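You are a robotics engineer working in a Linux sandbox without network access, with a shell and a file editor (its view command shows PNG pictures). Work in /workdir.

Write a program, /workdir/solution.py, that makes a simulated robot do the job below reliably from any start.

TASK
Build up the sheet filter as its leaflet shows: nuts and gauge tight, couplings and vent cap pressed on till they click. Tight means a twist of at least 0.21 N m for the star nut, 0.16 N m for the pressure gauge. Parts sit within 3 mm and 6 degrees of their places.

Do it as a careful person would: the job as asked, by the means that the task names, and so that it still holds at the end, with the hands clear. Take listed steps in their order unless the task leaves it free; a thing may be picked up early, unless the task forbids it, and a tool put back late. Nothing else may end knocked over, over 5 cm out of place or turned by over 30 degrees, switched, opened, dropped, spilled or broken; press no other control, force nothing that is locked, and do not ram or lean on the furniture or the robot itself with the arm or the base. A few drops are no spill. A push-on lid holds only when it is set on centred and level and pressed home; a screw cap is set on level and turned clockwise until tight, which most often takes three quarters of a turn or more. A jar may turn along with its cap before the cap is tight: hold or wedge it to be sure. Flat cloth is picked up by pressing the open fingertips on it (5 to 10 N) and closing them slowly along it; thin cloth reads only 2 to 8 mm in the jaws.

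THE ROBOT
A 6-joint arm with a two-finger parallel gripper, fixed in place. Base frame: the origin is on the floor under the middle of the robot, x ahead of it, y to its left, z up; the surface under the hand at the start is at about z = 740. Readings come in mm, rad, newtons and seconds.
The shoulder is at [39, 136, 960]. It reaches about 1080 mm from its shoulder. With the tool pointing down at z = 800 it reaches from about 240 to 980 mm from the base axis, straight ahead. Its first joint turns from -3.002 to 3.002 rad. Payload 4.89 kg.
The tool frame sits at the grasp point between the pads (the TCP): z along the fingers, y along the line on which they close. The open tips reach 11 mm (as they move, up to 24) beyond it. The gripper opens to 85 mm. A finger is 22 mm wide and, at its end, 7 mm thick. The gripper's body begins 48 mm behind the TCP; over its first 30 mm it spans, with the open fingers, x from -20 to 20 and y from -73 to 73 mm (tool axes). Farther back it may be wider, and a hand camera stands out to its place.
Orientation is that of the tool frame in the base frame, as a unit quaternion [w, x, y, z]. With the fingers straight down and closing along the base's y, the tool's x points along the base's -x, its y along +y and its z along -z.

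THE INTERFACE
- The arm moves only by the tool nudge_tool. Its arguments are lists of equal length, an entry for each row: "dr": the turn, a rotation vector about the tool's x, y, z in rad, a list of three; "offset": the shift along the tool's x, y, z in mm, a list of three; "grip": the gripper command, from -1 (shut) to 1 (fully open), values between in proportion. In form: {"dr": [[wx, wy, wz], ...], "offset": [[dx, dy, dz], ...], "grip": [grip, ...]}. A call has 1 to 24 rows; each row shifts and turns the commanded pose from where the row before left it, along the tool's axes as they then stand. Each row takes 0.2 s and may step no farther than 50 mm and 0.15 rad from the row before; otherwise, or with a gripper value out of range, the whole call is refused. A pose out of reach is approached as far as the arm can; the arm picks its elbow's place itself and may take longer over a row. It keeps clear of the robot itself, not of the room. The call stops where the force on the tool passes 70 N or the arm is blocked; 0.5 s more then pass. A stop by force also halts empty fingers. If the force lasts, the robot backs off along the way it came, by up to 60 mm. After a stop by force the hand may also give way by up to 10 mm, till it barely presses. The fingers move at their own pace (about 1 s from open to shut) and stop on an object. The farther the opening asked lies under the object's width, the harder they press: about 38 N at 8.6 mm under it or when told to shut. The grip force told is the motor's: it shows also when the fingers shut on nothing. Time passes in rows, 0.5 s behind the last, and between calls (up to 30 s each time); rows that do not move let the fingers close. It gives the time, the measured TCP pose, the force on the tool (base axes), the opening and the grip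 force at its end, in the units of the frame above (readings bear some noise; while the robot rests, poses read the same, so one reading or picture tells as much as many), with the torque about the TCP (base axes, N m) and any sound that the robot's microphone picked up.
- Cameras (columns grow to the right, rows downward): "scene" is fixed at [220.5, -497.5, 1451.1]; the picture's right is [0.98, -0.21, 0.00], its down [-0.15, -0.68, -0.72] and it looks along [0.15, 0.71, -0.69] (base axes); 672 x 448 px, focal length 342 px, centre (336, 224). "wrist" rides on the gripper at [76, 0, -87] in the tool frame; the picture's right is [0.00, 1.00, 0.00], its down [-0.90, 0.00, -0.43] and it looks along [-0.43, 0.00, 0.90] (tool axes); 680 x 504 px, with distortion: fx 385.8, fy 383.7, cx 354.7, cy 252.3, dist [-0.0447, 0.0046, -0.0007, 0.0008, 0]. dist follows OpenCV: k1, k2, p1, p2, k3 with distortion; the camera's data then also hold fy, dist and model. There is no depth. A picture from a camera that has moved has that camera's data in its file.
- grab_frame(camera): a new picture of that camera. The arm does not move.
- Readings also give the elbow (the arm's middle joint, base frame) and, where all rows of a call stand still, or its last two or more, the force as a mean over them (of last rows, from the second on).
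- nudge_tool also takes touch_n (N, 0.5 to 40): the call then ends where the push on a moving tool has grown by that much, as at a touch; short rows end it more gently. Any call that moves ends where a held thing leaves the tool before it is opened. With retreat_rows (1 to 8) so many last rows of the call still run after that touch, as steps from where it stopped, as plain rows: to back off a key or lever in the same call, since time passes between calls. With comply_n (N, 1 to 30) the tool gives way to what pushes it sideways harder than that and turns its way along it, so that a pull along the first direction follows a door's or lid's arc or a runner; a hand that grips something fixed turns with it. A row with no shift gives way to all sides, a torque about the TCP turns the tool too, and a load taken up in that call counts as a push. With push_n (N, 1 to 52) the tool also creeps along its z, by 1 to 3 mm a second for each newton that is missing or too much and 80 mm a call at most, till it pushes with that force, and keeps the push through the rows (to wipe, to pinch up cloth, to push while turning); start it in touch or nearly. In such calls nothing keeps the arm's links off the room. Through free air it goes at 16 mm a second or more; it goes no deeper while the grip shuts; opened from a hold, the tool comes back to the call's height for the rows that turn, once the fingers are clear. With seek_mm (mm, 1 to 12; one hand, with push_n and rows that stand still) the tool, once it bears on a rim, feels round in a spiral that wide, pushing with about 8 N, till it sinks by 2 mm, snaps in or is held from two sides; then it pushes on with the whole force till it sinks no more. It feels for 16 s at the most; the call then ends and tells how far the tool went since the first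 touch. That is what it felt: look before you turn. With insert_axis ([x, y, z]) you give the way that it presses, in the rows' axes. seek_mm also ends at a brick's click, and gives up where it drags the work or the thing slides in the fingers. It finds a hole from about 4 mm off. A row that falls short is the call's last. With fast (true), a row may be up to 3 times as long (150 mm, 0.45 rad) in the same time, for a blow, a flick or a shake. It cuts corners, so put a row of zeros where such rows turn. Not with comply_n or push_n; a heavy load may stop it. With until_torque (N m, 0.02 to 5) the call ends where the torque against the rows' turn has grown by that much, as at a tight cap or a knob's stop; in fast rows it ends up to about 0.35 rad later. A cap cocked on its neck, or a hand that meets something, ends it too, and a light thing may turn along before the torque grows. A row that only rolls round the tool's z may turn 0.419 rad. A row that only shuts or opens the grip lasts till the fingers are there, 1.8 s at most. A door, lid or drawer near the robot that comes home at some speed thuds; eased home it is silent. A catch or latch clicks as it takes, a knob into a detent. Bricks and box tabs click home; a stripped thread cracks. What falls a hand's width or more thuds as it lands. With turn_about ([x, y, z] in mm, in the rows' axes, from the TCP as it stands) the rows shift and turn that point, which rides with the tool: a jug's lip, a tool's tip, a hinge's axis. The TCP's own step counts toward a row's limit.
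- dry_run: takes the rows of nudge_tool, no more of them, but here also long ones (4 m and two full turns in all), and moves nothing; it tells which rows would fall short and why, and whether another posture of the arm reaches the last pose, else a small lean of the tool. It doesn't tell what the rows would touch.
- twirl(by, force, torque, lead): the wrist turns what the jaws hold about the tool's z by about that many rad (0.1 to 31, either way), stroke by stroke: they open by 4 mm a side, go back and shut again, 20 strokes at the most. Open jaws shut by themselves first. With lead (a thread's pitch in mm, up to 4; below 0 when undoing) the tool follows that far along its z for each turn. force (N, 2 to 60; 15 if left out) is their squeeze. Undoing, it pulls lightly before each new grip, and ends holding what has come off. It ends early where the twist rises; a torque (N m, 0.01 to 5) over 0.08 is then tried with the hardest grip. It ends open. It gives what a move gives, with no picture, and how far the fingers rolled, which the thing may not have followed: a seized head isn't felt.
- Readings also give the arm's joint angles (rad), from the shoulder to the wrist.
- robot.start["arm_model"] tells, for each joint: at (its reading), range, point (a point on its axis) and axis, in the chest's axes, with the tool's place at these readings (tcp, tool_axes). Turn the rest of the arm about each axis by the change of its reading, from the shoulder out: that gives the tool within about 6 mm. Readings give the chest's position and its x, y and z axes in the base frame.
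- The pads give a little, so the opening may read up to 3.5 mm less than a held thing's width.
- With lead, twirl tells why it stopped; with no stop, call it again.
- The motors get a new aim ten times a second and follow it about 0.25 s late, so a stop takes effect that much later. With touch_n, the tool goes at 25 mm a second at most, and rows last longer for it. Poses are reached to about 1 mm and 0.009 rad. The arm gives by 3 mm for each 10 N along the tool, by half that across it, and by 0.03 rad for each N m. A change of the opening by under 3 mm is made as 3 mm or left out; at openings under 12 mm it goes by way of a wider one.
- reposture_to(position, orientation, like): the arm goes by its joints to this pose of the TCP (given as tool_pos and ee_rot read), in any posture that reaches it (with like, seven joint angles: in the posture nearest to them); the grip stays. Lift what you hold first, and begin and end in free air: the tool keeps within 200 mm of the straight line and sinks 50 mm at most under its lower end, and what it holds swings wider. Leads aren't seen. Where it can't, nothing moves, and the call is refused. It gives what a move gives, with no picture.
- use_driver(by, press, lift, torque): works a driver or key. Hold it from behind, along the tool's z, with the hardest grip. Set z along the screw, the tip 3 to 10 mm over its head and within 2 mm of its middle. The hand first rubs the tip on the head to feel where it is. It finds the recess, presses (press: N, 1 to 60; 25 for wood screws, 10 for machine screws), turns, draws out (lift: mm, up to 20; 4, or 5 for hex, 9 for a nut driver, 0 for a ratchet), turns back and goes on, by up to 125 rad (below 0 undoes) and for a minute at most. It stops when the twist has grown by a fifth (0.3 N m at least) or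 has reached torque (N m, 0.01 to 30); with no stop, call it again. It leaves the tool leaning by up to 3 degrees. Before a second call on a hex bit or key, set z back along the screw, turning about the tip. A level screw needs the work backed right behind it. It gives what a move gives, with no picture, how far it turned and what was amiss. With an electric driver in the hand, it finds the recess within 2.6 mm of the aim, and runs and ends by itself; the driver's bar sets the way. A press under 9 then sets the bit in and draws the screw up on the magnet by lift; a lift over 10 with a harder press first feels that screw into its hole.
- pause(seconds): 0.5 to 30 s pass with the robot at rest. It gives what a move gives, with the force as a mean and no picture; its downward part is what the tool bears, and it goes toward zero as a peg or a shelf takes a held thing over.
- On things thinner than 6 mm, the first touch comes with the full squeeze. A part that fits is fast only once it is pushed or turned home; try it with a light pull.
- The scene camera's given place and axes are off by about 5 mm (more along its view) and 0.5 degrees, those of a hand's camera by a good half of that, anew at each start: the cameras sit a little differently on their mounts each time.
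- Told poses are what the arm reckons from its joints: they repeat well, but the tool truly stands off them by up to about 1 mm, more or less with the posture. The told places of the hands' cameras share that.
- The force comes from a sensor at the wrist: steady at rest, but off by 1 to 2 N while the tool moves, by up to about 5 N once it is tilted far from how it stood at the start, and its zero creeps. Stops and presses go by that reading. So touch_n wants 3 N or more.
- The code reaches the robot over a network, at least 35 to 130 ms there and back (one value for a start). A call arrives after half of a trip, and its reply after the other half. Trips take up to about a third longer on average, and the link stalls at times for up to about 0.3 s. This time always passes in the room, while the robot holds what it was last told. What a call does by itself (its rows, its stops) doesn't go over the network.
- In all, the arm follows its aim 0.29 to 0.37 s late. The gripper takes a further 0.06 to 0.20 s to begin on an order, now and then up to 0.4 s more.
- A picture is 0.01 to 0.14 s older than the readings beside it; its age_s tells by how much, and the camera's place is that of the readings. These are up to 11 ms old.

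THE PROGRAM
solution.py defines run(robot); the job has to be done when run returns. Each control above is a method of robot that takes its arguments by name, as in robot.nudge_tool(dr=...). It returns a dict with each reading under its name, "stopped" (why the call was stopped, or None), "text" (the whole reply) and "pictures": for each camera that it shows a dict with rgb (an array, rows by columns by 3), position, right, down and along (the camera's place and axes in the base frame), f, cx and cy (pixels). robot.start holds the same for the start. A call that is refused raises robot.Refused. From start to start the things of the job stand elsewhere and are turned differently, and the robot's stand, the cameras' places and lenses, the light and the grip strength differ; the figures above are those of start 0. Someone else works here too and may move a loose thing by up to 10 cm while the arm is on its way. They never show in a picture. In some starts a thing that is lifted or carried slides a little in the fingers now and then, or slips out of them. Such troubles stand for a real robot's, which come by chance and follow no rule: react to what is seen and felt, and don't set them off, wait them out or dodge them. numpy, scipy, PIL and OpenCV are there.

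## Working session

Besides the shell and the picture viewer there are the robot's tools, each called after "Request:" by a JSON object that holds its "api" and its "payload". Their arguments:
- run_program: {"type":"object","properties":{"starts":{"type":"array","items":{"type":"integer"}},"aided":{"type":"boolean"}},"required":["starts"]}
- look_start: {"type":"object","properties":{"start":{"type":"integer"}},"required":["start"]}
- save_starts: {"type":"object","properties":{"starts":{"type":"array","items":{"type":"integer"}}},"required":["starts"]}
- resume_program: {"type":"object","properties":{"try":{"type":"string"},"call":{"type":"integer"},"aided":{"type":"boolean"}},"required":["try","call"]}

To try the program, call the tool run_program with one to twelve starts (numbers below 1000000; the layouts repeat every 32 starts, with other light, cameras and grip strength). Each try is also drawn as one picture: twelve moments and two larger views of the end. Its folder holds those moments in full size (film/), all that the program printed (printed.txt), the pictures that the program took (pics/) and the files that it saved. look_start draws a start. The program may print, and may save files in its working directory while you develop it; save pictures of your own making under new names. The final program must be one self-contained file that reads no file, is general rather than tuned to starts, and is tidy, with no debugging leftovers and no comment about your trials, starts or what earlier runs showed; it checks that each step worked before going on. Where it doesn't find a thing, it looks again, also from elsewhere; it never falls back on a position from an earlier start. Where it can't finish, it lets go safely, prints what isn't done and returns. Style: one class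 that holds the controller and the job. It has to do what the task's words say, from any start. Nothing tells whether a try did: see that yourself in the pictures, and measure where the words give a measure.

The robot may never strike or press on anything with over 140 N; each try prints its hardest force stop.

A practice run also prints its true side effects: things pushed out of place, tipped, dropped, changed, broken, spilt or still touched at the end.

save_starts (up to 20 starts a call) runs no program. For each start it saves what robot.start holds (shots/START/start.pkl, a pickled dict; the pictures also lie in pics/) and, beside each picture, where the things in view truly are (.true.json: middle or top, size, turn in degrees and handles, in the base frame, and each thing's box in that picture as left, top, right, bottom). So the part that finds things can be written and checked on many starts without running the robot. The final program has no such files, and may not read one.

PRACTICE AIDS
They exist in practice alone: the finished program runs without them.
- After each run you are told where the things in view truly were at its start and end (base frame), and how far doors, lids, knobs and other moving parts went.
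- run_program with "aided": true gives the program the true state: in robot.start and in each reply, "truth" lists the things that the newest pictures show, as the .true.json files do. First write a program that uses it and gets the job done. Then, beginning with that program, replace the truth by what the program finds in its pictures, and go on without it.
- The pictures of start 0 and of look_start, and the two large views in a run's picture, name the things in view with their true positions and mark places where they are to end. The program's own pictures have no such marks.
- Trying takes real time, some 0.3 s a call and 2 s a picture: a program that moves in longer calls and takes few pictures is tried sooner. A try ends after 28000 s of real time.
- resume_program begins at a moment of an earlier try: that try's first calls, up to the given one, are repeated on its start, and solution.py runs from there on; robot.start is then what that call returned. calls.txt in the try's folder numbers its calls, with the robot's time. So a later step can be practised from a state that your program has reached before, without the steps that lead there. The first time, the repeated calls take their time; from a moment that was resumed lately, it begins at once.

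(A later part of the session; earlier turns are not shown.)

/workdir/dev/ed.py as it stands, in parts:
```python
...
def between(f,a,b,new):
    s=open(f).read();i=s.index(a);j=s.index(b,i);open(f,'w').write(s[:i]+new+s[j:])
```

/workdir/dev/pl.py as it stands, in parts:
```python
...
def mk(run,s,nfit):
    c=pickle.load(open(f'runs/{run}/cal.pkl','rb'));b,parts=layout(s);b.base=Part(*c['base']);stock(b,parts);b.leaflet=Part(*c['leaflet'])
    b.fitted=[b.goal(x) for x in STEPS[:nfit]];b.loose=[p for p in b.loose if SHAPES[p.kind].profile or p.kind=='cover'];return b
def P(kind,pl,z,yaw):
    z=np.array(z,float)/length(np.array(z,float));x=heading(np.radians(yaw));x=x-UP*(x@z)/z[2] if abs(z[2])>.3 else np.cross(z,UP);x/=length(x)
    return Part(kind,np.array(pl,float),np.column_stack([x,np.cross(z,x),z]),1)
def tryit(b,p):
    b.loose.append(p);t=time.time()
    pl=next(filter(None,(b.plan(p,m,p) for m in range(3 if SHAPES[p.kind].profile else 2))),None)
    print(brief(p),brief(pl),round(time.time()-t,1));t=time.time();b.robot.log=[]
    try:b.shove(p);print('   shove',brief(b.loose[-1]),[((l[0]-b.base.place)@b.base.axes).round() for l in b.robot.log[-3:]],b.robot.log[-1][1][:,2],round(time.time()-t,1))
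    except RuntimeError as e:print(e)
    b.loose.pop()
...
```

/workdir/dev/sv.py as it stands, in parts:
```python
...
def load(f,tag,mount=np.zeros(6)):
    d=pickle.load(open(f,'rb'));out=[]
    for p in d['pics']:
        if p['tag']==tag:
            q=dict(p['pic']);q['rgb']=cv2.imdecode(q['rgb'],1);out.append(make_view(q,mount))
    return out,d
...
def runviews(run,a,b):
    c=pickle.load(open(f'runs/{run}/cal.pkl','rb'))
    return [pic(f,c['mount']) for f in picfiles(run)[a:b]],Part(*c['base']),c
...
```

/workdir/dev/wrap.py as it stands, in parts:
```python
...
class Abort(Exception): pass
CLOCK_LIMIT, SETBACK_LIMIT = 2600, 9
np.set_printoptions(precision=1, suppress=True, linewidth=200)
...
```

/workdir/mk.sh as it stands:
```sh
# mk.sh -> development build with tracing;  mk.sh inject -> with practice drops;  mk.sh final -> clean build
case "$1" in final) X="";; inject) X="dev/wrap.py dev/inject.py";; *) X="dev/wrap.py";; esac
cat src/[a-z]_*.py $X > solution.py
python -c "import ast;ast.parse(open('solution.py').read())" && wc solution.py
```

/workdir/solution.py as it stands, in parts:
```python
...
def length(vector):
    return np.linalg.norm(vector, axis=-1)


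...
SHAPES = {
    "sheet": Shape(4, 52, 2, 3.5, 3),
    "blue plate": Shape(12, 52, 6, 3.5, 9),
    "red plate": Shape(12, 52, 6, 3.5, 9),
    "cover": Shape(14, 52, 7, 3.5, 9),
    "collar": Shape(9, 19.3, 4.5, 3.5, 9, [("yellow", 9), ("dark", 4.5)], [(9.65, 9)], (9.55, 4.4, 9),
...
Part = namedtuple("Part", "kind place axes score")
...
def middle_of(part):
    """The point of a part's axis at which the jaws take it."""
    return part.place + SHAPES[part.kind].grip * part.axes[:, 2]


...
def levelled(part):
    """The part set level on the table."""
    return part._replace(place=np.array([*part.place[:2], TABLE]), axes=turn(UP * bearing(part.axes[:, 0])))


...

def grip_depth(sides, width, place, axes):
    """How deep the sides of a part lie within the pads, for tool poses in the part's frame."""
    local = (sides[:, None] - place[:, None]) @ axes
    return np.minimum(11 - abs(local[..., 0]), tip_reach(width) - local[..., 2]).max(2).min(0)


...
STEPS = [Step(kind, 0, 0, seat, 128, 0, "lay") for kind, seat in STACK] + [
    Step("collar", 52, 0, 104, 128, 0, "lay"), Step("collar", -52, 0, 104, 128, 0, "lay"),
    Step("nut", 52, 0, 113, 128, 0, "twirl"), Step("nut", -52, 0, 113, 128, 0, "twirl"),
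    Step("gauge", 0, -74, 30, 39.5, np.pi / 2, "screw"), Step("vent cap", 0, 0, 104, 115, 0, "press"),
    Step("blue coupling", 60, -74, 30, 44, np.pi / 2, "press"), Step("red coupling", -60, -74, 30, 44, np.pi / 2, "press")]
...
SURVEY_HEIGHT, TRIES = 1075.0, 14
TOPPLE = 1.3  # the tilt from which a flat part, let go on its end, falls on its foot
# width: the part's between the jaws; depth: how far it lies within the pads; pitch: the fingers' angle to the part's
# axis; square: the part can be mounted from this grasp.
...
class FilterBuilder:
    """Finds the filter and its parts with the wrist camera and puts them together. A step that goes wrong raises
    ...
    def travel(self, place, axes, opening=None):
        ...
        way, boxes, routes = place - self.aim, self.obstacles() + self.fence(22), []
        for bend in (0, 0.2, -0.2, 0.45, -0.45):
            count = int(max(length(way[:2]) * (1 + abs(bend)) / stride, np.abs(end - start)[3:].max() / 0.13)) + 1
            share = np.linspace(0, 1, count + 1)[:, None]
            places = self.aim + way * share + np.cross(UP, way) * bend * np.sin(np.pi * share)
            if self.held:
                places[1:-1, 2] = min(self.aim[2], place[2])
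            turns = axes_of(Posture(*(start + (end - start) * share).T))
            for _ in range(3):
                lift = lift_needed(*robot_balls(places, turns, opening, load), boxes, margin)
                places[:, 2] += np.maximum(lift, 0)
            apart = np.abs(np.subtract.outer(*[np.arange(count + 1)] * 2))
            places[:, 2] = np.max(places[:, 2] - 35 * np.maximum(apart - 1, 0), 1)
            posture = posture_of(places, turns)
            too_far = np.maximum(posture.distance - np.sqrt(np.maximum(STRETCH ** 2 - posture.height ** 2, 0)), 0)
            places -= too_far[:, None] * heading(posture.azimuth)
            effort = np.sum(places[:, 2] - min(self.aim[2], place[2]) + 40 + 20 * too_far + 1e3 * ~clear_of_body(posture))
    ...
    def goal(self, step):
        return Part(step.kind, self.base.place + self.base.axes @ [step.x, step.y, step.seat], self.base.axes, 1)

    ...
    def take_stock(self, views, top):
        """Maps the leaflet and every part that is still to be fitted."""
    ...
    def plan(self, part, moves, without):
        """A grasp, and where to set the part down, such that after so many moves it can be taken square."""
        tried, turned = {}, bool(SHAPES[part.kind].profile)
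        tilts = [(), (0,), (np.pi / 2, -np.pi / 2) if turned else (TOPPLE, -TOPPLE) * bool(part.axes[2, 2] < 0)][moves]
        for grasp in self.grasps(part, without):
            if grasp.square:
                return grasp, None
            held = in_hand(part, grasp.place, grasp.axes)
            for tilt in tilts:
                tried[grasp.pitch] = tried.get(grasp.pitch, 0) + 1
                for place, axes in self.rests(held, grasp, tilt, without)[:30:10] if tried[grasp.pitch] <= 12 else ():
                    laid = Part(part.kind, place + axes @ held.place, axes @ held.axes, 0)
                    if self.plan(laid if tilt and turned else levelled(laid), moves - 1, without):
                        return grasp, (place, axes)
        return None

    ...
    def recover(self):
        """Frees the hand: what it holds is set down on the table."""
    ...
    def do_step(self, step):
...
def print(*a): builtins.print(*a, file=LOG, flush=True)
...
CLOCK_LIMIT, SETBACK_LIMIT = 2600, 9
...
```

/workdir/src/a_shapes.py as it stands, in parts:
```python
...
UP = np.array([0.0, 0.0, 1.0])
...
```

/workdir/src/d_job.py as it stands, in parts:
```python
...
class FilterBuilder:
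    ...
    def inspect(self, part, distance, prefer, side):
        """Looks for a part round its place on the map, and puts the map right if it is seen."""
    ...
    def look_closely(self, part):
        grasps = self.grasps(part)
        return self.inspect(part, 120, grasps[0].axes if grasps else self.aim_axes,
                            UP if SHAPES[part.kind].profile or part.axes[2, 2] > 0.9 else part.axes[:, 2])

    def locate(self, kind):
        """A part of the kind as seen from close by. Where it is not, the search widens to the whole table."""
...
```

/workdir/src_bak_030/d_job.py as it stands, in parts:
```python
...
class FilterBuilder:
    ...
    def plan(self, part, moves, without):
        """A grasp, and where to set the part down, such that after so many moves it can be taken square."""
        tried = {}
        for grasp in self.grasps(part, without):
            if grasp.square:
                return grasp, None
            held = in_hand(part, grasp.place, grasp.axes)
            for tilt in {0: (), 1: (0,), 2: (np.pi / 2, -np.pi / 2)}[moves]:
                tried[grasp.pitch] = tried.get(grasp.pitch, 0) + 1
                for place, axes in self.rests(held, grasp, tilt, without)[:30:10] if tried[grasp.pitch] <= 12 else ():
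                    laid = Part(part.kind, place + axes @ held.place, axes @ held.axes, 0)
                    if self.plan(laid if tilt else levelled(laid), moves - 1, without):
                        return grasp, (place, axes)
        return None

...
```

```bash
cd /workdir && export OMP_NUM_THREADS=1 OPENBLAS_NUM_THREADS=1 && cat > dev/t.py <<'EOF'
from dev.ed import *
sub(J,"""        tried, turned = {}, bool(SHAPES[part.kind].profile)
        tilts = [(), (0,), (np.pi / 2, -np.pi / 2) if turned else (TOPPLE, -TOPPLE) * bool(part.axes[2, 2] < 0)][moves]
""","""        tried = {}
""")
sub(J,"for tilt in tilts:","for tilt in tilts_for(held, moves):")
sub(J,"laid if tilt and turned else levelled(laid)","laid if tilt and SHAPES[part.kind].profile else levelled(laid)")
sub(J,"\nTOPPLE = 1.3  # the tilt from which a flat part, let go on its end, falls on its foot","")
sub(C,'''def grip_depth(''','''def tilts_for(held, moves):
    """The tilts at which a held part can be set down so as to stand upright after so many moves. An upturned flat
    part that is held near its end is stood on the other one, leaning so that it falls on its foot."""
    if moves < 2:
        return [0] * moves
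    if SHAPES[held.kind].profile:
        return [np.pi / 2, -np.pi / 2]
    return [1.3, -1.3] if held.axes[2, 2] > 0 and middle_of(held)[2] > 40 else []


def grip_depth(''')
sub('dev/pl.py',"range(3 if SHAPES[p.kind].profile else 2)","range(3)")
EOF
python -m dev.t; cat > dev/t3.py <<'EOF'
from dev.pl import *
b=mk('030_start1',1,7);b.loose=[p for p in b.loose if p.kind!='cover'];B=b.base
for loc,z,yaw in(([19,132,24],[14,41,-90],-19),([200,-100,24],[14,41,-90],-19),([200,-100,25],[0,0,-100],30),([-150,-200,24],[41,-14,-90],71),([0,-200,24],[-18,0,-98],0)):
    tryit(b,P('cover',B.place+B.axes@loc,z,yaw))
EOF
python -m dev.t3 | grep -v shove
cat > dev/rs.py <<'EOF'
# python -m dev.rs RUN START NFIT NSTEPS x,y : builds solution.py to go on after a drop in that run
from dev.pl import *
run,s,nfit,n=sys.argv[1],*map(int,sys.argv[2:5]);c=pickle.load(open(f'runs/{run}/cal.pkl','rb'))
V,B,_=runviews(run,0,int(re.search(r'calibrate\(\) #\S+ pic(\d+)-',open(f'runs/{run}/log.txt').read())[1]))
b=FilterBuilder(R);b.base=B;b.take_stock(V,40)
taken=[np.array(m[2].split(),float) for m in re.finditer(r'  take\(<([a-z ]+) \[([^\]]*)\].*?#\d+-(\d+)',open(f'runs/{run}/log.txt').read()) if int(m[3])<=int(sys.argv[6])]
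loose=[p for p in b.loose if all(length(p.place-t)>25 for t in taken)]
loose.append(Part(STEPS[nfit].kind,B.place+B.axes@[*map(float,sys.argv[5].split(',')),0],B.axes,np.inf));print([p.kind for p in loose])
state=pickle.dumps(dict(base=tuple(B),leaflet=tuple(b.leaflet),mount=c['mount'],zone=b.zone,rails=b.rails,loose=[tuple(p) for p in loose]))
os.system('sh mk.sh')
open('solution.py','a').write(f'''
def build(self):
    d = pickle.loads({state!r})
    self.base, self.leaflet, self.mount, self.zone, self.rails = Part(*d['base']), Part(*d['leaflet']), d['mount'], d['zone'], d['rails']
    self.loose, self.fitted = [Part(*p) for p in d['loose']], [self.goal(s) for s in STEPS[:{nfit}]]
    self.opening = self.state['gripper_width']; self.recover()
    for step in STEPS[{nfit}:{nfit+n}]: self.do_step(step)
FilterBuilder.build = build
CLOCK_LIMIT = 1e9; SETBACK_LIMIT = 7
''')
EOF
python -m dev.rs 030_start15 15 3 1 18,-35 165
```

```text
<cover [739.9 571.2 764. ] z[ 14  41 -90] yaw-19 s1.00> None 1.8
<cover [703.7 279.2 764. ] z[ 14  41 -90] yaw-19 s1.00> [<G [638.3 299.7 776.2] z[ 81   1 -58] o65 d7.1 p130 sq0> [[634.9 157.6 865.5] M]] 2.9
<cover [703.7 279.2 765. ] z[   0    0 -100] yaw30 s1.00> [<G [657.4 252.5 769.3] z[ 66  38 -64] o65 d10.8 p130 sq0> [[639.9 209.5 853. ] M]] 3.1
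<cover [385.6 456.1 764. ] z[ 41 -14 -90] yaw71 s1.00> [<G [361.5 392.  776.2] z[ 51  63 -58] o65 d7.0 p130 sq0> [[492.5 302.2 865.4] M]] 1.3
<cover [491.6 350.  764. ] z[-18   0 -98] yaw0 s1.00> [<G [439.8 350.  777.9] z[ 64   0 -77] o65 d10.8 p130 sq0> [[516.2 248.2 853. ] M]] 1.9
['cover', 'blue plate', 'sheet', 'sheet', 'collar', 'collar', 'gauge', 'vent cap', 'nut', 'nut', 'blue coupling', 'red coupling', 'red plate']
 1443 10261 80530 solution.py
```

Request:
{"api": "resume_program", "payload": {"try": "030_start15", "call": 165, "aided": true}}

```text
start 15: the program ran to its end; ended at 492 s after 61 calls; force stops 0; side effects: none; picture: runs/031_start15/film.png
truly, at the start (base frame, mm): filter sheet middle [310.0, 364.0, 754.0], turned -51.0 degrees; filter plate middle [456.0, 110.0, 746.0], turned 172.0 degrees; filter sheet middle [374.0, 416.0, 754.0], turned -51.0 degrees; filter plate middle [662.0, 36.0, 746.0], turned -129.0 degrees; filter sheet middle [437.0, 468.0, 754.0], turned -51.0 degrees; filter plate middle [988.0, 153.0, 746.0], turned 1.0 degrees; filter sheet middle [501.0, 521.0, 754.0], turned -51.0 degrees; pressure cover middle [791.0, 222.0, 752.0], turned 0.0 degrees; thrust collar middle [541.0, 171.0, 744.0], turned 110.0 degrees; thrust collar middle [743.0, 3.0, 744.0], turned 50.0 degrees; star nut middle [686.0, 407.0, 750.0], turned -95.0 degrees; star nut middle [670.0, 148.0, 750.0], turned 145.0 degrees; pressure gauge middle [415.0, 288.0, 755.0], turned -38.0 degrees; hose coupling middle [357.0, 548.0, 750.0], turned -82.0 degrees; hose coupling middle [505.0, 607.0, 750.0], turned 138.0 degrees; vent cap middle [262.0, 323.0, 749.0], turned 3.0 degrees
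truly, at the end (base frame, mm): filter sheet middle [310.0, 364.0, 754.0], turned -51.0 degrees; filter plate middle [598.0, 315.0, 788.0], turned 135.0 degrees; filter sheet middle [374.0, 416.0, 754.0], turned -51.0 degrees; filter plate middle [598.0, 315.0, 804.0], turned 135.0 degrees; filter plate middle [988.0, 153.0, 746.0], turned 1.0 degrees; filter sheet middle [598.0, 315.0, 796.0], turned -45.0 degrees; pressure cover middle [791.0, 222.0, 752.0], turned 0.0 degrees; thrust collar middle [541.0, 170.0, 744.0], turned 110.0 degrees; star nut middle [686.0, 407.0, 750.0], turned -95.0 degrees; star nut middle [670.0, 148.0, 750.0], turned 145.0 degrees; pressure gauge middle [415.0, 288.0, 755.0], turned -38.0 degrees; hose coupling middle [357.0, 548.0, 750.0], turned -82.0 degrees; hose coupling middle [505.0, 607.0, 750.0], turned 138.0 degrees; vent cap middle [262.0, 323.0, 749.0], turned 3.0 degrees; sheet rest middle [405.0, 442.0, 746.0], turned -51.0 degrees; filter leaflet middle [786.0, 516.0, 873.0], turned -47.0 degrees
fitted 4
```

```bash
cd /workdir && export OMP_NUM_THREADS=1 OPENBLAS_NUM_THREADS=1 && cut -c1-210 runs/031_start15/log.txt | grep -v "^    <" | head -40; python -m dev.rs 030_start1 1 7 1 10,18 497
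```

```text
  recover() #0-2 pic0-0 t=348 cpu=0.0 ->  
  inspect(<red plate [586.2 276.8 740. ] z[  0   0 100] yaw-45 sinf> 120 M [0. 0. 1.]) #2-6 pic0-2 t=353 cpu=7.1 ->  
  inspect(<red plate [586.2 276.8 740. ] z[  0   0 100] yaw-45 sinf> 250 M [0. 0. 1.]) #6-10 pic2-4 t=365 cpu=2.7 ->  
  inspect(<red plate [586.2 276.8 740. ] z[  0   0 100] yaw-45 sinf> 250 M [-0.3 -0.6  0.7]) #10-14 pic4-6 t=373 cpu=3.2 -> <red plate [585.1 285.2 790.7] z[-71 -71   0] yaw-45 sinf> 
  inspect(<red plate [585.1 285.2 790.7] z[-71 -71   0] yaw-45 sinf> 120 M [-0.7 -0.7 -0. ]) #14-18 pic6-8 t=381 cpu=6.8 -> <red plate [585.  285.3 791. ] z[-71 -71   0] yaw-45 sinf> 
      #20 nudge_tool {'touch_n': 4} p=[595.8 265.8 841.1] F=[ 0.4 -1.   0.5] w=0.0 gf=35.6 stopped in row 9: the force on the tool changed by as much as was aske 
      #21 nudge_tool {'push_n': 8, 'insert_axis': [-0.00036950830686722407, 0.00015293512547618024, 0.999999920037226]} p=[564.2 233.5 833.8] F=[ 0.9 -1.2 -0.7] w=0.0 gf=35.9  
  shove(<red plate [585.  285.3 791. ] z[-71 -71   0] yaw-45 sinf>) #18-22 pic8-8 t=400 cpu=1.5 ->  
  inspect(<red plate [562.7 263.  791. ] z[-71 -71   0] yaw-45 sinf> 120 M [-0.7 -0.7 -0. ]) #22-27 pic8-10 t=408 cpu=4.4 -> <red plate [565.7 266.3 775.6] z[18 28 94] yaw139 sinf> 
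      #29 nudge_tool {'touch_n': 4} p=[508.3 330.4 787.6] F=[0.7 0.4 0.3] w=0.0 gf=35.3  
      #30 nudge_tool {'touch_n': 15} p=[525.7 313.3 789.2] F=[0.8 0.4 2.3] w=0.0 gf=35.8 stopped in row 8: the force on the tool changed by as much as was aske 
  shove(<red plate [565.7 266.3 775.6] z[18 28 94] yaw139 sinf>) #27-31 pic10-10 t=427 cpu=1.3 ->  
  inspect(<red plate [588.  244.  775.6] z[18 28 94] yaw139 sinf> 120 M [0. 0. 1.]) #31-36 pic10-12 t=437 cpu=5.7 -> <red plate [578.7 254.4 775.3] z[24 34 91] yaw137 sinf> 
      #40 nudge_tool {'touch_n': 6} p=[620.2 219.2 792.6] F=[ 0.3 -0.7 -0.8] w=65.9 gf=0.0  
  take(<red plate [578.7 254.4 775.3] z[24 34 91] yaw137 sinf> <G [620.7 219.1 792.5] z[  -2    2 -100] o65 d7.1 p5 sq0>) #36-41 pic12-12 t=453 cpu=0.1 ->  w=52.2
      #43 nudge_tool {'touch_n': 3.5} p=[556.8 -23.6 765.1] F=[ 0.4 -0.3  0.4] w=52.2 gf=44.4 stopped in row 7: the force on the tool changed by as much as was aske 
  set_down([557.5 -23.5 764.9] M) #41-46 pic12-12 t=462 cpu=0.2 ->  
  inspect(<red plate [540.   29.  751.7] z[40 11 91] yaw105 sinf> 120 M [0. 0. 1.]) #46-51 pic12-14 t=469 cpu=2.2 -> <red plate [545.4  30.5 740. ] z[  0   0 100] yaw-74 sinf> 
      #54 nudge_tool {'touch_n': 6} p=[544.9  30.9 763.4] F=[ 0.1  0.  -0.6] w=64.8 gf=0.1  
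  take(<red plate [545.4  30.5 740. ] z[  0   0 100] yaw-74 sinf> <G [545.4  30.5 763.6] z[   0    0 -100] o65 d9.5 p0 sq1>) #51-55 pic14-14 t=479 cpu=0.1 ->  w=52.2
  measure_hold() #56-57 pic14-15 t=483 cpu=0.2 ->  <red plate [-1.1 -0.  23.7] z[   1    0 -100] yaw0 sinf>
      #59 nudge_tool {'touch_n': 6} p=[598.7 315.  822. ] F=[0.5 0.6 0. ] w=52.2 gf=36.8 stopped in row 17: the force on the tool changed by as much as was ask 
  put_on(red plate) #55-59 pic14-15 t=489 cpu=0.4 ->  
  make_fast(red plate) #59-61 pic15-15 t=492 cpu=0.0 ->  
  do_step(red plate) #2-61 pic0-15 t=492 cpu=46.0 ->  
END clock 491.6 calls 61 pics 15 cpu 47
['gauge', 'collar', 'collar', 'vent cap', 'nut', 'nut', 'blue coupling', 'red coupling', 'cover']
 1443 10261 80530 solution.py
```

Request:
{"api": "resume_program", "payload": {"try": "030_start1", "call": 497, "aided": true}}

```text
start 1: the program ran to its end; ended at 1362 s after 132 calls; force stops 0; side effects: none; picture: runs/032_start1/film.png
truly, at the start (base frame, mm): filter sheet middle [344.0, 542.0, 754.0], turned -48.0 degrees; filter plate middle [595.0, 215.0, 746.0], turned 176.0 degrees; filter sheet middle [405.0, 597.0, 754.0], turned -48.0 degrees; filter plate middle [694.0, 291.0, 746.0], turned -46.0 degrees; filter sheet middle [466.0, 652.0, 754.0], turned -48.0 degrees; filter plate middle [797.0, 351.0, 746.0], turned -40.0 degrees; filter sheet middle [527.0, 706.0, 754.0], turned -48.0 degrees; pressure cover middle [866.0, 421.0, 752.0], turned -43.0 degrees; thrust collar middle [860.0, 236.0, 744.0], turned -143.0 degrees; thrust collar middle [700.0, 559.0, 744.0], turned 56.0 degrees; star nut middle [819.0, 160.0, 750.0], turned -71.0 degrees; star nut middle [939.0, 317.0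, 750.0], turned -39.0 degrees; pressure gauge middle [345.0, 724.0, 755.0], turned 126.0 degrees; hose coupling middle [466.0, 435.0, 750.0], turned 2.0 degrees
truly, at the end (base frame, mm): filter sheet middle [632.0, 492.0, 828.0], turned 135.0 degrees; filter plate middle [633.0, 492.0, 820.0], turned 135.0 degrees; filter sheet middle [633.0, 492.0, 812.0], turned -45.0 degrees; filter plate middle [633.0, 492.0, 804.0], turned -45.0 degrees; filter plate middle [633.0, 492.0, 788.0], turned 135.0 degrees; filter sheet middle [632.0, 492.0, 780.0], turned 135.0 degrees; pressure cover middle [632.0, 492.0, 842.0], turned -45.0 degrees; thrust collar middle [720.0, 621.0, 744.0], turned 25.0 degrees; star nut middle [939.0, 317.0, 750.0], turned -39.0 degrees; pressure gauge middle [345.0, 724.0, 755.0], turned 126.0 degrees; hose coupling middle [627.0, 650.0, 750.0], turned 42.0 degrees; hose coupling middle [465.0, 433.0, 750.0], turned -89.0 degrees; filter leaflet middle [811.0, 704.0, 873.0], turned -46.0 degrees; sheet rest middle [436.0, 624.0, 746.0], turned -48.0 degrees; must cup middle [940.0, 191.0, 761.0], turned -45.0 degrees
fitted 8
```

```bash
cd /workdir && export OMP_NUM_THREADS=1 OPENBLAS_NUM_THREADS=1 && cut -c1-200 runs/032_start1/log.txt | grep -v "^    <" | sed -E 's/inspect\(<[^>]*>/insp(/; s/ cpu=[0-9.]+//' | head -60; grep -E "^    <" runs/030_start1/log.txt | head -16 | grep -E "collar|coupling|vent"
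```

```text
  recover() #0-2 pic0-0 t=1053 ->  
  insp( 120 M [0. 0. 1.]) #2-6 pic0-2 t=1059 ->  
  insp( 250 M [0. 0. 1.]) #6-10 pic2-4 t=1070 ->  
  insp( 250 M [-0.3 -0.6  0.7]) #10-14 pic4-6 t=1077 ->  
  insp( 250 M [0.4 0.5 0.7]) #14-18 pic6-8 t=1084 ->  
  insp( 250 M [ 0.6 -0.3  0.7]) #18-22 pic8-10 t=1091 ->  
  insp( 250 M [-0.3  0.6  0.7]) #22-26 pic10-12 t=1098 ->  
  take_stock() #74-74 pic36-36 t=1175 ->  <leaflet [743.4 638.4 740. ] z[  0   0 100] yaw-46 s0.67>
  insp( 120 M [ 0.1  0.4 -0.9]) #74-78 pic36-38 t=1210 -> <cover [738.2 568.3 764. ] z[ 15  42 -90] yaw-19 s0.66> 
      #80 nudge_tool {'touch_n': 4} p=[819.8 542.5 776. ] F=[-0.6  1.1  0. ] w=0.0 gf=37.0  
      #81 nudge_tool {'touch_n': 15} p=[770.4 555.8 776.5] F=[ 0.5  1.  -0.5] w=0.0 gf=37.3  
  shove(<cover [738.2 568.3 764. ] z[ 15  42 -90] yaw-19 s0.66>) #78-82 pic38-38 t=1234 ->  
  insp( 120 M [ 0.1  0.4 -0.9]) #82-87 pic38-40 t=1240 -> <cover [701.7 582.7 763.6] z[ 16  40 -90] yaw159 sinf> 
      #89 nudge_tool {'touch_n': 4} p=[777.1 558.2 768.7] F=[ 0.1  0.6 -0.6] w=0.0 gf=38.1  
      #90 nudge_tool {'touch_n': 15} p=[728.6 571.8 769.1] F=[ 0.   0.6 -1. ] w=0.0 gf=38.1  
  shove(<cover [701.7 582.7 763.6] z[ 16  40 -90] yaw159 sinf>) #87-91 pic40-40 t=1262 ->  
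  insp( 120 M [ 0.2  0.4 -0.9]) #91-96 pic40-42 t=1271 ->  
  insp( 250 M [0. 0. 1.]) #96-100 pic42-44 t=1283 -> <cover [653.2 594.7 763.8] z[ 16  41 -90] yaw-22 sinf> 
  insp( 120 M [ 0.2  0.4 -0.9]) #100-104 pic44-46 t=1290 ->  
      #108 nudge_tool {'touch_n': 6} p=[590.  619.  776.9] F=[-1.1  1.   0.5] w=65.4 gf=0.1  
  take(<cover [653.2 594.7 763.8] z[ 16  41 -90] yaw-22 sinf> <G [589.3 619.  776.4] z[ 81  -3 -58] o65 d6.9 p-130 sq0>) #104-109 pic46-46 t=1312 ->  w=52.4
      #112 nudge_tool {'touch_n': 3.5} p=[503.2 228.2 857.6] F=[ 1.9  0.7 -4.8] w=52.1 gf=38.7  
  set_down([502.1 228.6 865.4] M) #109-115 pic46-46 t=1325 ->  
  insp( 120 M [0. 0. 1.]) #115-120 pic46-48 t=1336 -> <cover [495.2 248.6 740. ] z[  0   0 100] yaw82 sinf> 
      #124 nudge_tool {'touch_n': 6} p=[495.4 248.4 764.4] F=[-0.3  0.7 -0.7] w=58.5 gf=0.0  
  take(<cover [495.2 248.6 740. ] z[  0   0 100] yaw82 sinf> <G [495.2 248.6 764.6] z[   0    0 -100] o58 d10.5 p0 sq1>) #120-125 pic48-48 t=1349 ->  w=52.1
  measure_hold() #127-128 pic48-49 t=1356 ->  <cover [-0.2  0.3 24.9] z[   1    0 -100] yaw0 sinf>
      #130 nudge_tool {'touch_n': 6} p=[632.6 491.  854.6] F=[-0.1  1.  -2.6] w=52.1 gf=38.7 stopped in row 10: the force on the tool changed by as much as was ask 
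  put_on(cover) #125-130 pic48-49 t=1360 ->  
  make_fast(cover) #130-132 pic49-49 t=1362 ->  
  do_step(cover) #2-132 pic0-49 t=1362 ->  
END clock 1362.4 calls 132 pics 49 cpu 144
    <collar [860.8 235.9 740. ] z[  0   0 100] yaw30 s0.78>
    <collar [700.4 558.6 740. ] z[  0   0 100] yaw30 s0.78>
    <vent cap [583.5 731.8 740. ] z[  0   0 100] yaw30 s0.76>
    <blue coupling [443.8 434.9 750.3] z[100   0   0] yaw90 s0.59>
    <red coupling [591.8 643.7 750.3] z[ 50 -87   0] yaw30 s0.57>
```

```bash
cd /workdir && export OMP_NUM_THREADS=1 OPENBLAS_NUM_THREADS=1 && cat > dev/t.py <<'EOF'
from dev.ed import *
between(J,"    def look_closely(","    def locate(",'''    def look_closely(self, part):
        grasps, normal = self.grasps(part), part.axes[:, 2]
        leaning = not SHAPES[part.kind].profile and -0.3 < normal[2] < 0.9
        return self.inspect(part, 120, grasps[0].axes if grasps else self.aim_axes, normal if leaning else UP)

''')
EOF
python -m dev.t; sed -i 's/CLOCK_LIMIT, SETBACK_LIMIT = 2600, 9/CLOCK_LIMIT, SETBACK_LIMIT = 2800, 13/' dev/wrap.py; sh mk.sh
```

```text
 1443 10268 80551 solution.py
```

Request:
{"api": "run_program", "payload": {"starts": [46,48,51,53,55,56,59,60,63]}}

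```text
start 46: the program ran to its end; ended at 1351 s after 514 calls; force stops 0; side effects: none; picture: runs/033_start46/film.png
truly, at the start (base frame, mm): filter sheet middle [446.0, 488.0, 754.0], turned -44.0 degrees; filter plate middle [705.0, 243.0, 746.0], turned -62.0 degrees; filter sheet middle [502.0, 547.0, 754.0], turned -44.0 degrees; filter plate middle [783.0, 288.0, 746.0], turned -45.0 degrees; filter sheet middle [559.0, 606.0, 754.0], turned -44.0 degrees; filter plate middle [760.0, 519.0, 746.0], turned 148.0 degrees; filter sheet middle [616.0, 666.0, 754.0], turned -44.0 degrees; pressure cover middle [889.0, 339.0, 752.0], turned -145.0 degrees; thrust collar middle [607.0, 215.0, 744.0], turned 38.0 degrees; thrust collar middle [573.0, 98.0, 744.0], turned -14.0 degrees; star nut middle [799.0, 86.0, 750.0], turned 155.0 degrees; star nut middle [1018.0, 430.0, 750.0], turned 44.0 degrees; pressure gauge middle [612.0, 797.0, 755.0], turned 121.0 degrees; hose coupling middle [546.0, 364.0, 750.0], turned -53.0 degrees; hose coupling middle [496.0, 742.0, 750.0], turned -7.0 degrees; vent cap middle [310.0, 489.0, 749.0], turned -131.0 degrees
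truly, at the end (base frame, mm): filter sheet middle [668.0, 456.0, 780.0], turned -45.0 degrees; filter plate middle [668.0, 457.0, 820.0], turned -45.0 degrees; filter sheet middle [668.0, 457.0, 796.0], turned -45.0 degrees; filter plate middle [668.0, 456.0, 804.0], turned -45.0 degrees; filter sheet middle [668.0, 456.0, 812.0], turned -45.0 degrees; filter plate middle [668.0, 456.0, 788.0], turned -45.0 degrees; filter sheet middle [668.0, 456.0, 828.0], turned -45.0 degrees; pressure cover middle [669.0, 457.0, 842.0], turned 135.0 degrees; thrust collar middle [705.0, 420.0, 848.0], turned -23.0 degrees; star nut middle [705.0, 419.0, 863.0], turned 157.0 degrees; star nut middle [631.0, 493.0, 863.0], turned 87.0 degrees; pressure gauge middle [616.0, 404.0, 785.0], turned 121.0 degrees; hose coupling middle [574.0, 446.0, 792.0], turned 174.0 degrees; hose coupling middle [659.0, 362.0, 793.0], turned 159.0 degrees; vent cap middle [669.0, 457.0, 853.0], turned 135.0 degrees; sheet rest middle [531.0, 577.0, 746.0], turned -44.0 degrees
fitted 16

start 48: the program ran to its end; ended at 1384 s after 534 calls; force stops 0; side effects: none; picture: runs/033_start48/film.png
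truly, at the start (base frame, mm): filter sheet middle [323.0, 359.0, 754.0], turned -36.0 degrees; filter plate middle [757.0, 213.0, 746.0], turned -53.0 degrees; filter sheet middle [372.0, 425.0, 754.0], turned -36.0 degrees; filter plate middle [685.0, 79.0, 746.0], turned -37.0 degrees; filter sheet middle [421.0, 491.0, 754.0], turned -36.0 degrees; filter plate middle [966.0, 144.0, 746.0], turned 34.0 degrees; filter sheet middle [469.0, 557.0, 754.0], turned -36.0 degrees; pressure cover middle [833.0, 278.0, 752.0], turned -47.0 degrees; thrust collar middle [476.0, 85.0, 744.0], turned 172.0 degrees; thrust collar middle [584.0, 140.0, 744.0], turned 156.0 degrees; star nut middle [719.0, 333.0, 750.0], turned 87.0 degrees; star nut middle [871.0, 164.0, 750.0], turned -12.0 degrees; pressure gauge middle [583.0, 445.0, 755.0], turned -118.0 degrees; hose coupling middle [221.0, 486.0, 750.0], turned -156.0 degrees; hose coupling middle [502.0, 687.0, 750.0], turned 87.0 degrees; vent cap middle [667.0, 353.0, 749.0], turned -7.0 degrees
truly, at the end (base frame, mm): filter sheet middle [597.0, 315.0, 796.0], turned -45.0 degrees; filter plate middle [597.0, 315.0, 820.0], turned -45.0 degrees; filter sheet middle [597.0, 315.0, 780.0], turned -45.0 degrees; filter plate middle [598.0, 315.0, 804.0], turned -45.0 degrees; filter sheet middle [598.0, 315.0, 812.0], turned -45.0 degrees; filter plate middle [597.0, 315.0, 788.0], turned -45.0 degrees; filter sheet middle [597.0, 316.0, 828.0], turned -45.0 degrees; pressure cover middle [597.0, 315.0, 842.0], turned -45.0 degrees; thrust collar middle [635.0, 278.0, 848.0], turned 137.0 degrees; star nut middle [634.0, 278.0, 863.0], turned 105.0 degrees; star nut middle [561.0, 352.0, 863.0], turned -19.0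 degrees; pressure gauge middle [545.0, 263.0, 785.0], turned -95.0 degrees; hose coupling middle [503.0, 305.0, 792.0], turned -36.0 degrees; hose coupling middle [588.0, 220.0, 792.0], turned -130.0 degrees; vent cap middle [597.0, 315.0, 853.0], turned -84.0 degrees; sheet rest middle [396.0, 458.0, 746.0], turned -36.0 degrees
fitted 16

start 51: the program ran to its end; ended at 1401 s after 505 calls; force stops 0; side effects: none; picture: runs/033_start51/film.png
truly, at the start (base frame, mm): filter sheet middle [376.0, 484.0, 754.0], turned -38.0 degrees; filter plate middle [654.0, 172.0, 746.0], turned -117.0 degrees; filter sheet middle [426.0, 549.0, 754.0], turned -38.0 degrees; filter plate middle [747.0, 253.0, 746.0], turned -45.0 degrees; filter sheet middle [476.0, 613.0, 754.0], turned -38.0 degrees; filter plate middle [842.0, 173.0, 746.0], turned -135.0 degrees; filter sheet middle [527.0, 678.0, 754.0], turned -38.0 degrees; pressure cover middle [806.0, 395.0, 752.0], turned -54.0 degrees; thrust collar middle [585.0, 258.0, 744.0], turned -106.0 degrees; thrust collar middle [949.0, 221.0, 744.0], turned -154.0 degrees; star nut middle [670.0, 534.0, 750.0], turned -174.0 degrees; star nut middle [993.0, 244.0, 750.0], turned 103.0 degrees; pressure gauge middle [606.0, 810.0, 755.0], turned -107.0 degrees; hose coupling middle [354.0, 686.0, 750.0], turned -104.0 degrees; hose coupling middle [310.0, 616.0, 750.0], turned -98.0 degrees
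truly, at the end (base frame, mm): filter sheet middle [633.0, 421.0, 812.0], turned -45.0 degrees; filter plate middle [633.0, 421.0, 820.0], turned 135.0 degrees; filter sheet middle [633.0, 422.0, 796.0], turned -45.0 degrees; filter plate middle [633.0, 422.0, 804.0], turned -45.0 degrees; filter sheet middle [633.0, 420.0, 828.0], turned -45.0 degrees; filter plate middle [633.0, 422.0, 788.0], turned 135.0 degrees; filter sheet middle [632.0, 421.0, 780.0], turned -45.0 degrees; pressure cover middle [633.0, 421.0, 842.0], turned -45.0 degrees; thrust collar middle [669.0, 384.0, 848.0], turned -158.0 degrees; star nut middle [669.0, 384.0, 863.0], turned 174.0 degrees; star nut middle [596.0, 458.0, 863.0], turned 111.0 degrees; pressure gauge middle [580.0, 369.0, 785.0], turned -98.0 degrees; hose coupling middle [538.0, 412.0, 792.0], turned 105.0 degrees; hose coupling middle [623.0, 326.0, 792.0], turned 97.0 degrees; vent cap middle [633.0, 421.0, 853.0], turned -124.0 degrees; sheet rest middle [451.0, 581.0, 746.0], turned -38.0 degrees
fitted 16

start 53: the program ran to its end; ended at 1375 s after 549 calls; force stops 1, the hardest at 70 N; side effects: none; picture: runs/033_start53/film.png
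truly, at the start (base frame, mm): filter sheet middle [404.0, 566.0, 754.0], turned -50.0 degrees; filter plate middle [605.0, 231.0, 746.0], turned -175.0 degrees; filter sheet middle [467.0, 618.0, 754.0], turned -50.0 degrees; filter plate middle [472.0, 374.0, 746.0], turned -79.0 degrees; filter sheet middle [529.0, 671.0, 754.0], turned -50.0 degrees; filter plate middle [998.0, 401.0, 746.0], turned -51.0 degrees; filter sheet middle [592.0, 724.0, 754.0], turned -50.0 degrees; pressure cover middle [847.0, 476.0, 752.0], turned -42.0 degrees; thrust collar middle [713.0, 283.0, 744.0], turned 39.0 degrees; thrust collar middle [788.0, 203.0, 744.0], turned 32.0 degrees; star nut middle [777.0, 335.0, 750.0], turned -27.0 degrees; star nut middle [813.0, 283.0, 750.0], turned 75.0 degrees; vent cap middle [741.0, 600.0, 749.0], turned 30.0 degrees
truly, at the end (base frame, mm): filter sheet middle [633.0, 492.0, 780.0], turned 135.0 degrees; filter plate middle [633.0, 491.0, 820.0], turned 135.0 degrees; filter sheet middle [633.0, 492.0, 812.0], turned 135.0 degrees; filter plate middle [633.0, 492.0, 804.0], turned 135.0 degrees; filter sheet middle [634.0, 491.0, 828.0], turned 135.0 degrees; filter plate middle [632.0, 492.0, 788.0], turned -45.0 degrees; filter sheet middle [632.0, 491.0, 796.0], turned 135.0 degrees; pressure cover middle [633.0, 492.0, 842.0], turned -44.0 degrees; thrust collar middle [670.0, 455.0, 848.0], turned -23.0 degrees; star nut middle [670.0, 455.0, 863.0], turned -67.0 degrees; pressure gauge middle [581.0, 439.0, 785.0], turned -115.0 degrees; hose coupling middle [538.0, 481.0, 792.0], turned -157.0 degrees; hose coupling middle [623.0, 397.0, 792.0], turned 175.0 degrees; vent cap middle [633.0, 492.0, 853.0], turned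 -45.0 degrees; sheet rest middle [498.0, 646.0, 746.0], turned -51.0 degrees; filter leaflet middle [837.0, 692.0, 873.0], turned -45.0 degrees
fitted 16

start 55: the program ran to its end; ended at 1382 s after 547 calls; force stops 0; side effects: none; picture: runs/033_start55/film.png
truly, at the start (base frame, mm): filter sheet middle [336.0, 374.0, 754.0], turned -52.0 degrees; filter plate middle [780.0, 191.0, 746.0], turned 42.0 degrees; filter sheet middle [401.0, 424.0, 754.0], turned -52.0 degrees; filter plate middle [450.0, 238.0, 746.0], turned -31.0 degrees; filter sheet middle [465.0, 475.0, 754.0], turned -52.0 degrees; filter plate middle [1042.0, 190.0, 746.0], turned 57.0 degrees; filter sheet middle [530.0, 525.0, 754.0], turned -52.0 degrees; pressure cover middle [692.0, 423.0, 752.0], turned -50.0 degrees; thrust collar middle [780.0, 272.0, 744.0], turned -114.0 degrees; thrust collar middle [644.0, -5.0, 744.0], turned 166.0 degrees; star nut middle [868.0, 172.0, 750.0], turned -145.0 degrees; star nut middle [920.0, 121.0, 750.0], turned 174.0 degrees; pressure gauge middle [425.0, 621.0, 755.0], turned -20.0 degrees; hose coupling middle [319.0, 497.0, 750.0], turned -114.0 degrees; hose coupling middle [338.0, 717.0, 750.0], turned -117.0 degrees; vent cap middle [640.0, 503.0, 749.0], turned -31.0 degrees
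truly, at the end (base frame, mm): filter sheet middle [633.0, 350.0, 780.0], turned -45.0 degrees; filter plate middle [633.0, 351.0, 788.0], turned -45.0 degrees; filter sheet middle [633.0, 350.0, 796.0], turned -45.0 degrees; filter plate middle [633.0, 351.0, 804.0], turned -45.0 degrees; filter sheet middle [633.0, 350.0, 812.0], turned -45.0 degrees; filter plate middle [633.0, 351.0, 820.0], turned -45.0 degrees; filter sheet middle [633.0, 350.0, 828.0], turned -45.0 degrees; pressure cover middle [633.0, 350.0, 842.0], turned -45.0 degrees; thrust collar middle [670.0, 314.0, 848.0], turned 172.0 degrees; star nut middle [670.0, 313.0, 863.0], turned -143.0 degrees; star nut middle [596.0, 387.0, 863.0], turned 150.0 degrees; pressure gauge middle [581.0, 298.0, 785.0], turned -19.0 degrees; hose coupling middle [539.0, 340.0, 792.0], turned 97.0 degrees; hose coupling middle [624.0, 256.0, 792.0], turned -1.0 degrees; vent cap middle [633.0, 350.0, 853.0], turned -107.0 degrees; sheet rest middle [433.0, 449.0, 746.0], turned -52.0 degrees
fitted 16

start 56: the program ran to its end; ended at 1407 s after 527 calls; force stops 0; side effects: none; picture: runs/033_start56/film.png
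truly, at the start (base frame, mm): filter sheet middle [329.0, 447.0, 754.0], turned -53.0 degrees; filter plate middle [698.0, 55.0, 746.0], turned 132.0 degrees; filter sheet middle [394.0, 496.0, 754.0], turned -53.0 degrees; filter plate middle [712.0, 210.0, 746.0], turned -40.0 degrees; filter sheet middle [460.0, 545.0, 754.0], turned -53.0 degrees; filter plate middle [551.0, 179.0, 746.0], turned -39.0 degrees; filter sheet middle [526.0, 594.0, 754.0], turned -53.0 degrees; pressure cover middle [845.0, 272.0, 752.0], turned -149.0 degrees; thrust collar middle [1000.0, 269.0, 744.0], turned 19.0 degrees; thrust collar middle [785.0, 395.0, 744.0], turned 124.0 degrees; star nut middle [838.0, 86.0, 750.0], turned -41.0 degrees; star nut middle [912.0, 215.0, 750.0], turned 124.0 degrees; pressure gauge middle [276.0, 600.0, 755.0], turned -45.0 degrees; hose coupling middle [462.0, 386.0, 750.0], turned 90.0 degrees; hose coupling middle [526.0, 303.0, 750.0], turned -139.0 degrees; vent cap middle [444.0, 658.0, 749.0], turned 133.0 degrees
truly, at the end (base frame, mm): filter sheet middle [633.0, 422.0, 796.0], turned 135.0 degrees; filter plate middle [633.0, 421.0, 820.0], turned 135.0 degrees; filter sheet middle [633.0, 421.0, 780.0], turned 135.0 degrees; filter plate middle [633.0, 422.0, 804.0], turned -45.0 degrees; filter sheet middle [633.0, 421.0, 812.0], turned 135.0 degrees; filter plate middle [633.0, 421.0, 788.0], turned -45.0 degrees; filter sheet middle [633.0, 420.0, 828.0], turned 135.0 degrees; pressure cover middle [634.0, 421.0, 842.0], turned 135.0 degrees; thrust collar middle [669.0, 384.0, 848.0], turned 68.0 degrees; star nut middle [669.0, 384.0, 863.0], turned -14.0 degrees; star nut middle [596.0, 458.0, 863.0], turned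 77.0 degrees; pressure gauge middle [580.0, 369.0, 785.0], turned -80.0 degrees; hose coupling middle [539.0, 411.0, 792.0], turned -77.0 degrees; hose coupling middle [623.0, 326.0, 792.0], turned 131.0 degrees; vent cap middle [634.0, 421.0, 853.0], turned 37.0 degrees; sheet rest middle [427.0, 521.0, 746.0], turned -53.0 degrees
fitted 16

start 59: the program ran to its end; ended at 1364 s after 525 calls; force stops 0; side effects: none; picture: runs/033_start59/film.png
truly, at the start (base frame, mm): filter sheet middle [430.0, 386.0, 754.0], turned -54.0 degrees; filter plate middle [520.0, 133.0, 746.0], turned -79.0 degrees; filter sheet middle [496.0, 434.0, 754.0], turned -54.0 degrees; filter plate middle [781.0, 345.0, 746.0], turned 163.0 degrees; filter sheet middle [563.0, 482.0, 754.0], turned -54.0 degrees; filter plate middle [657.0, 33.0, 746.0], turned -19.0 degrees; filter sheet middle [629.0, 530.0, 754.0], turned -54.0 degrees; pressure cover middle [891.0, 173.0, 752.0], turned 33.0 degrees; thrust collar middle [1044.0, 87.0, 744.0], turned -154.0 degrees; thrust collar middle [1056.0, 162.0, 744.0], turned 71.0 degrees; star nut middle [986.0, 150.0, 750.0], turned 123.0 degrees; star nut middle [903.0, 70.0, 750.0], turned 175.0 degrees; pressure gauge middle [351.0, 520.0, 755.0], turned -130.0 degrees; hose coupling middle [470.0, 615.0, 750.0], turned -113.0 degrees; hose coupling middle [379.0, 234.0, 750.0], turned -48.0 degrees; vent cap middle [620.0, 734.0, 749.0], turned -164.0 degrees
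truly, at the end (base frame, mm): filter sheet middle [668.0, 315.0, 780.0], turned -45.0 degrees; filter plate middle [668.0, 315.0, 788.0], turned -45.0 degrees; filter sheet middle [668.0, 315.0, 796.0], turned -45.0 degrees; filter plate middle [668.0, 315.0, 804.0], turned 135.0 degrees; filter sheet middle [668.0, 314.0, 812.0], turned -45.0 degrees; filter plate middle [668.0, 315.0, 820.0], turned -45.0 degrees; filter sheet middle [669.0, 315.0, 828.0], turned -45.0 degrees; pressure cover middle [668.0, 315.0, 842.0], turned -45.0 degrees; thrust collar middle [705.0, 278.0, 848.0], turned 157.0 degrees; star nut middle [705.0, 278.0, 863.0], turned 91.0 degrees; star nut middle [631.0, 351.0, 863.0], turned 128.0 degrees; pressure gauge middle [616.0, 262.0, 785.0], turned -164.0 degrees; hose coupling middle [574.0, 305.0, 792.0], turned 110.0 degrees; hose coupling middle [659.0, 220.0, 792.0], turned -169.0 degrees; vent cap middle [668.0, 315.0, 853.0], turned 100.0 degrees; sheet rest middle [530.0, 458.0, 746.0], turned -54.0 degrees
fitted 16

start 60: the program ran to its end; ended at 1307 s after 498 calls; force stops 0; side effects: none; picture: runs/033_start60/film.png
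truly, at the start (base frame, mm): filter sheet middle [443.0, 357.0, 754.0], turned -45.0 degrees; filter plate middle [673.0, 41.0, 746.0], turned 32.0 degrees; filter sheet middle [501.0, 415.0, 754.0], turned -45.0 degrees; filter plate middle [781.0, 165.0, 746.0], turned -41.0 degrees; filter sheet middle [559.0, 473.0, 754.0], turned -45.0 degrees; filter plate middle [905.0, 205.0, 746.0], turned -137.0 degrees; filter sheet middle [617.0, 531.0, 754.0], turned -45.0 degrees; pressure cover middle [1053.0, 151.0, 752.0], turned -68.0 degrees; thrust collar middle [772.0, 356.0, 744.0], turned 51.0 degrees; thrust collar middle [854.0, 273.0, 744.0], turned -147.0 degrees; star nut middle [840.0, -42.0, 750.0], turned 137.0 degrees; star nut middle [798.0, 47.0, 750.0], turned 123.0 degrees; pressure gauge middle [317.0, 459.0, 755.0], turned 52.0 degrees; hose coupling middle [524.0, 582.0, 750.0], turned -149.0 degrees; hose coupling middle [408.0, 533.0, 750.0], turned 129.0 degrees; vent cap middle [748.0, 406.0, 749.0], turned 87.0 degrees
truly, at the end (base frame, mm): filter sheet middle [668.0, 315.0, 780.0], turned -45.0 degrees; filter plate middle [668.0, 315.0, 788.0], turned -45.0 degrees; filter sheet middle [668.0, 316.0, 828.0], turned -45.0 degrees; filter plate middle [668.0, 315.0, 804.0], turned -45.0 degrees; filter sheet middle [668.0, 315.0, 796.0], turned -45.0 degrees; filter plate middle [669.0, 315.0, 820.0], turned 135.0 degrees; filter sheet middle [668.0, 315.0, 812.0], turned -45.0 degrees; pressure cover middle [669.0, 315.0, 842.0], turned -45.0 degrees; thrust collar middle [705.0, 279.0, 848.0], turned -22.0 degrees; star nut middle [631.0, 351.0, 863.0], turned 160.0 degrees; star nut middle [705.0, 278.0, 863.0], turned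 101.0 degrees; pressure gauge middle [616.0, 262.0, 785.0], turned 12.0 degrees; hose coupling middle [574.0, 305.0, 792.0], turned -10.0 degrees; hose coupling middle [658.0, 220.0, 792.0], turned -67.0 degrees; vent cap middle [669.0, 315.0, 853.0], turned 23.0 degrees; sheet rest middle [530.0, 444.0, 746.0], turned -45.0 degrees
fitted 16

start 63: the program ran to its end; ended at 1342 s after 512 calls; force stops 0; side effects: none; picture: runs/033_start63/film.png
truly, at the start (base frame, mm): filter sheet middle [400.0, 390.0, 754.0], turned -39.0 degrees; filter plate middle [546.0, 48.0, 746.0], turned -76.0 degrees; filter sheet middle [451.0, 454.0, 754.0], turned -39.0 degrees; filter plate middle [754.0, 124.0, 746.0], turned -34.0 degrees; filter sheet middle [502.0, 518.0, 754.0], turned -39.0 degrees; filter plate middle [712.0, 413.0, 746.0], turned 144.0 degrees; filter sheet middle [553.0, 582.0, 754.0], turned -39.0 degrees; pressure cover middle [849.0, 243.0, 752.0], turned -120.0 degrees; thrust collar middle [543.0, 204.0, 744.0], turned 78.0 degrees; thrust collar middle [796.0, 361.0, 744.0], turned -134.0 degrees; star nut middle [1010.0, 143.0, 750.0], turned 130.0 degrees; star nut middle [985.0, 271.0, 750.0], turned -79.0 degrees; pressure gauge middle [281.0, 341.0, 755.0], turned -35.0 degrees; hose coupling middle [334.0, 466.0, 750.0], turned -136.0 degrees; hose coupling middle [285.0, 593.0, 750.0], turned 178.0 degrees; vent cap middle [343.0, 531.0, 749.0], turned -138.0 degrees
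truly, at the end (base frame, mm): filter sheet middle [632.0, 351.0, 780.0], turned -45.0 degrees; filter plate middle [633.0, 349.0, 820.0], turned -45.0 degrees; filter sheet middle [633.0, 351.0, 812.0], turned -45.0 degrees; filter plate middle [633.0, 350.0, 804.0], turned -45.0 degrees; filter sheet middle [633.0, 350.0, 828.0], turned -45.0 degrees; filter plate middle [633.0, 351.0, 788.0], turned 135.0 degrees; filter sheet middle [632.0, 350.0, 796.0], turned -45.0 degrees; pressure cover middle [633.0, 351.0, 842.0], turned 135.0 degrees; thrust collar middle [670.0, 314.0, 848.0], turned 21.0 degrees; star nut middle [596.0, 387.0, 863.0], turned 105.0 degrees; star nut middle [670.0, 313.0, 863.0], turned -65.0 degrees; pressure gauge middle [581.0, 298.0, 785.0], turned -19.0 degrees; hose coupling middle [538.0, 340.0, 792.0], turned 27.0 degrees; hose coupling middle [623.0, 255.0, 792.0], turned -58.0 degrees; vent cap middle [633.0, 351.0, 853.0], turned 125.0 degrees; sheet rest middle [477.0, 486.0, 746.0], turned -39.0 degrees
fitted 16
```

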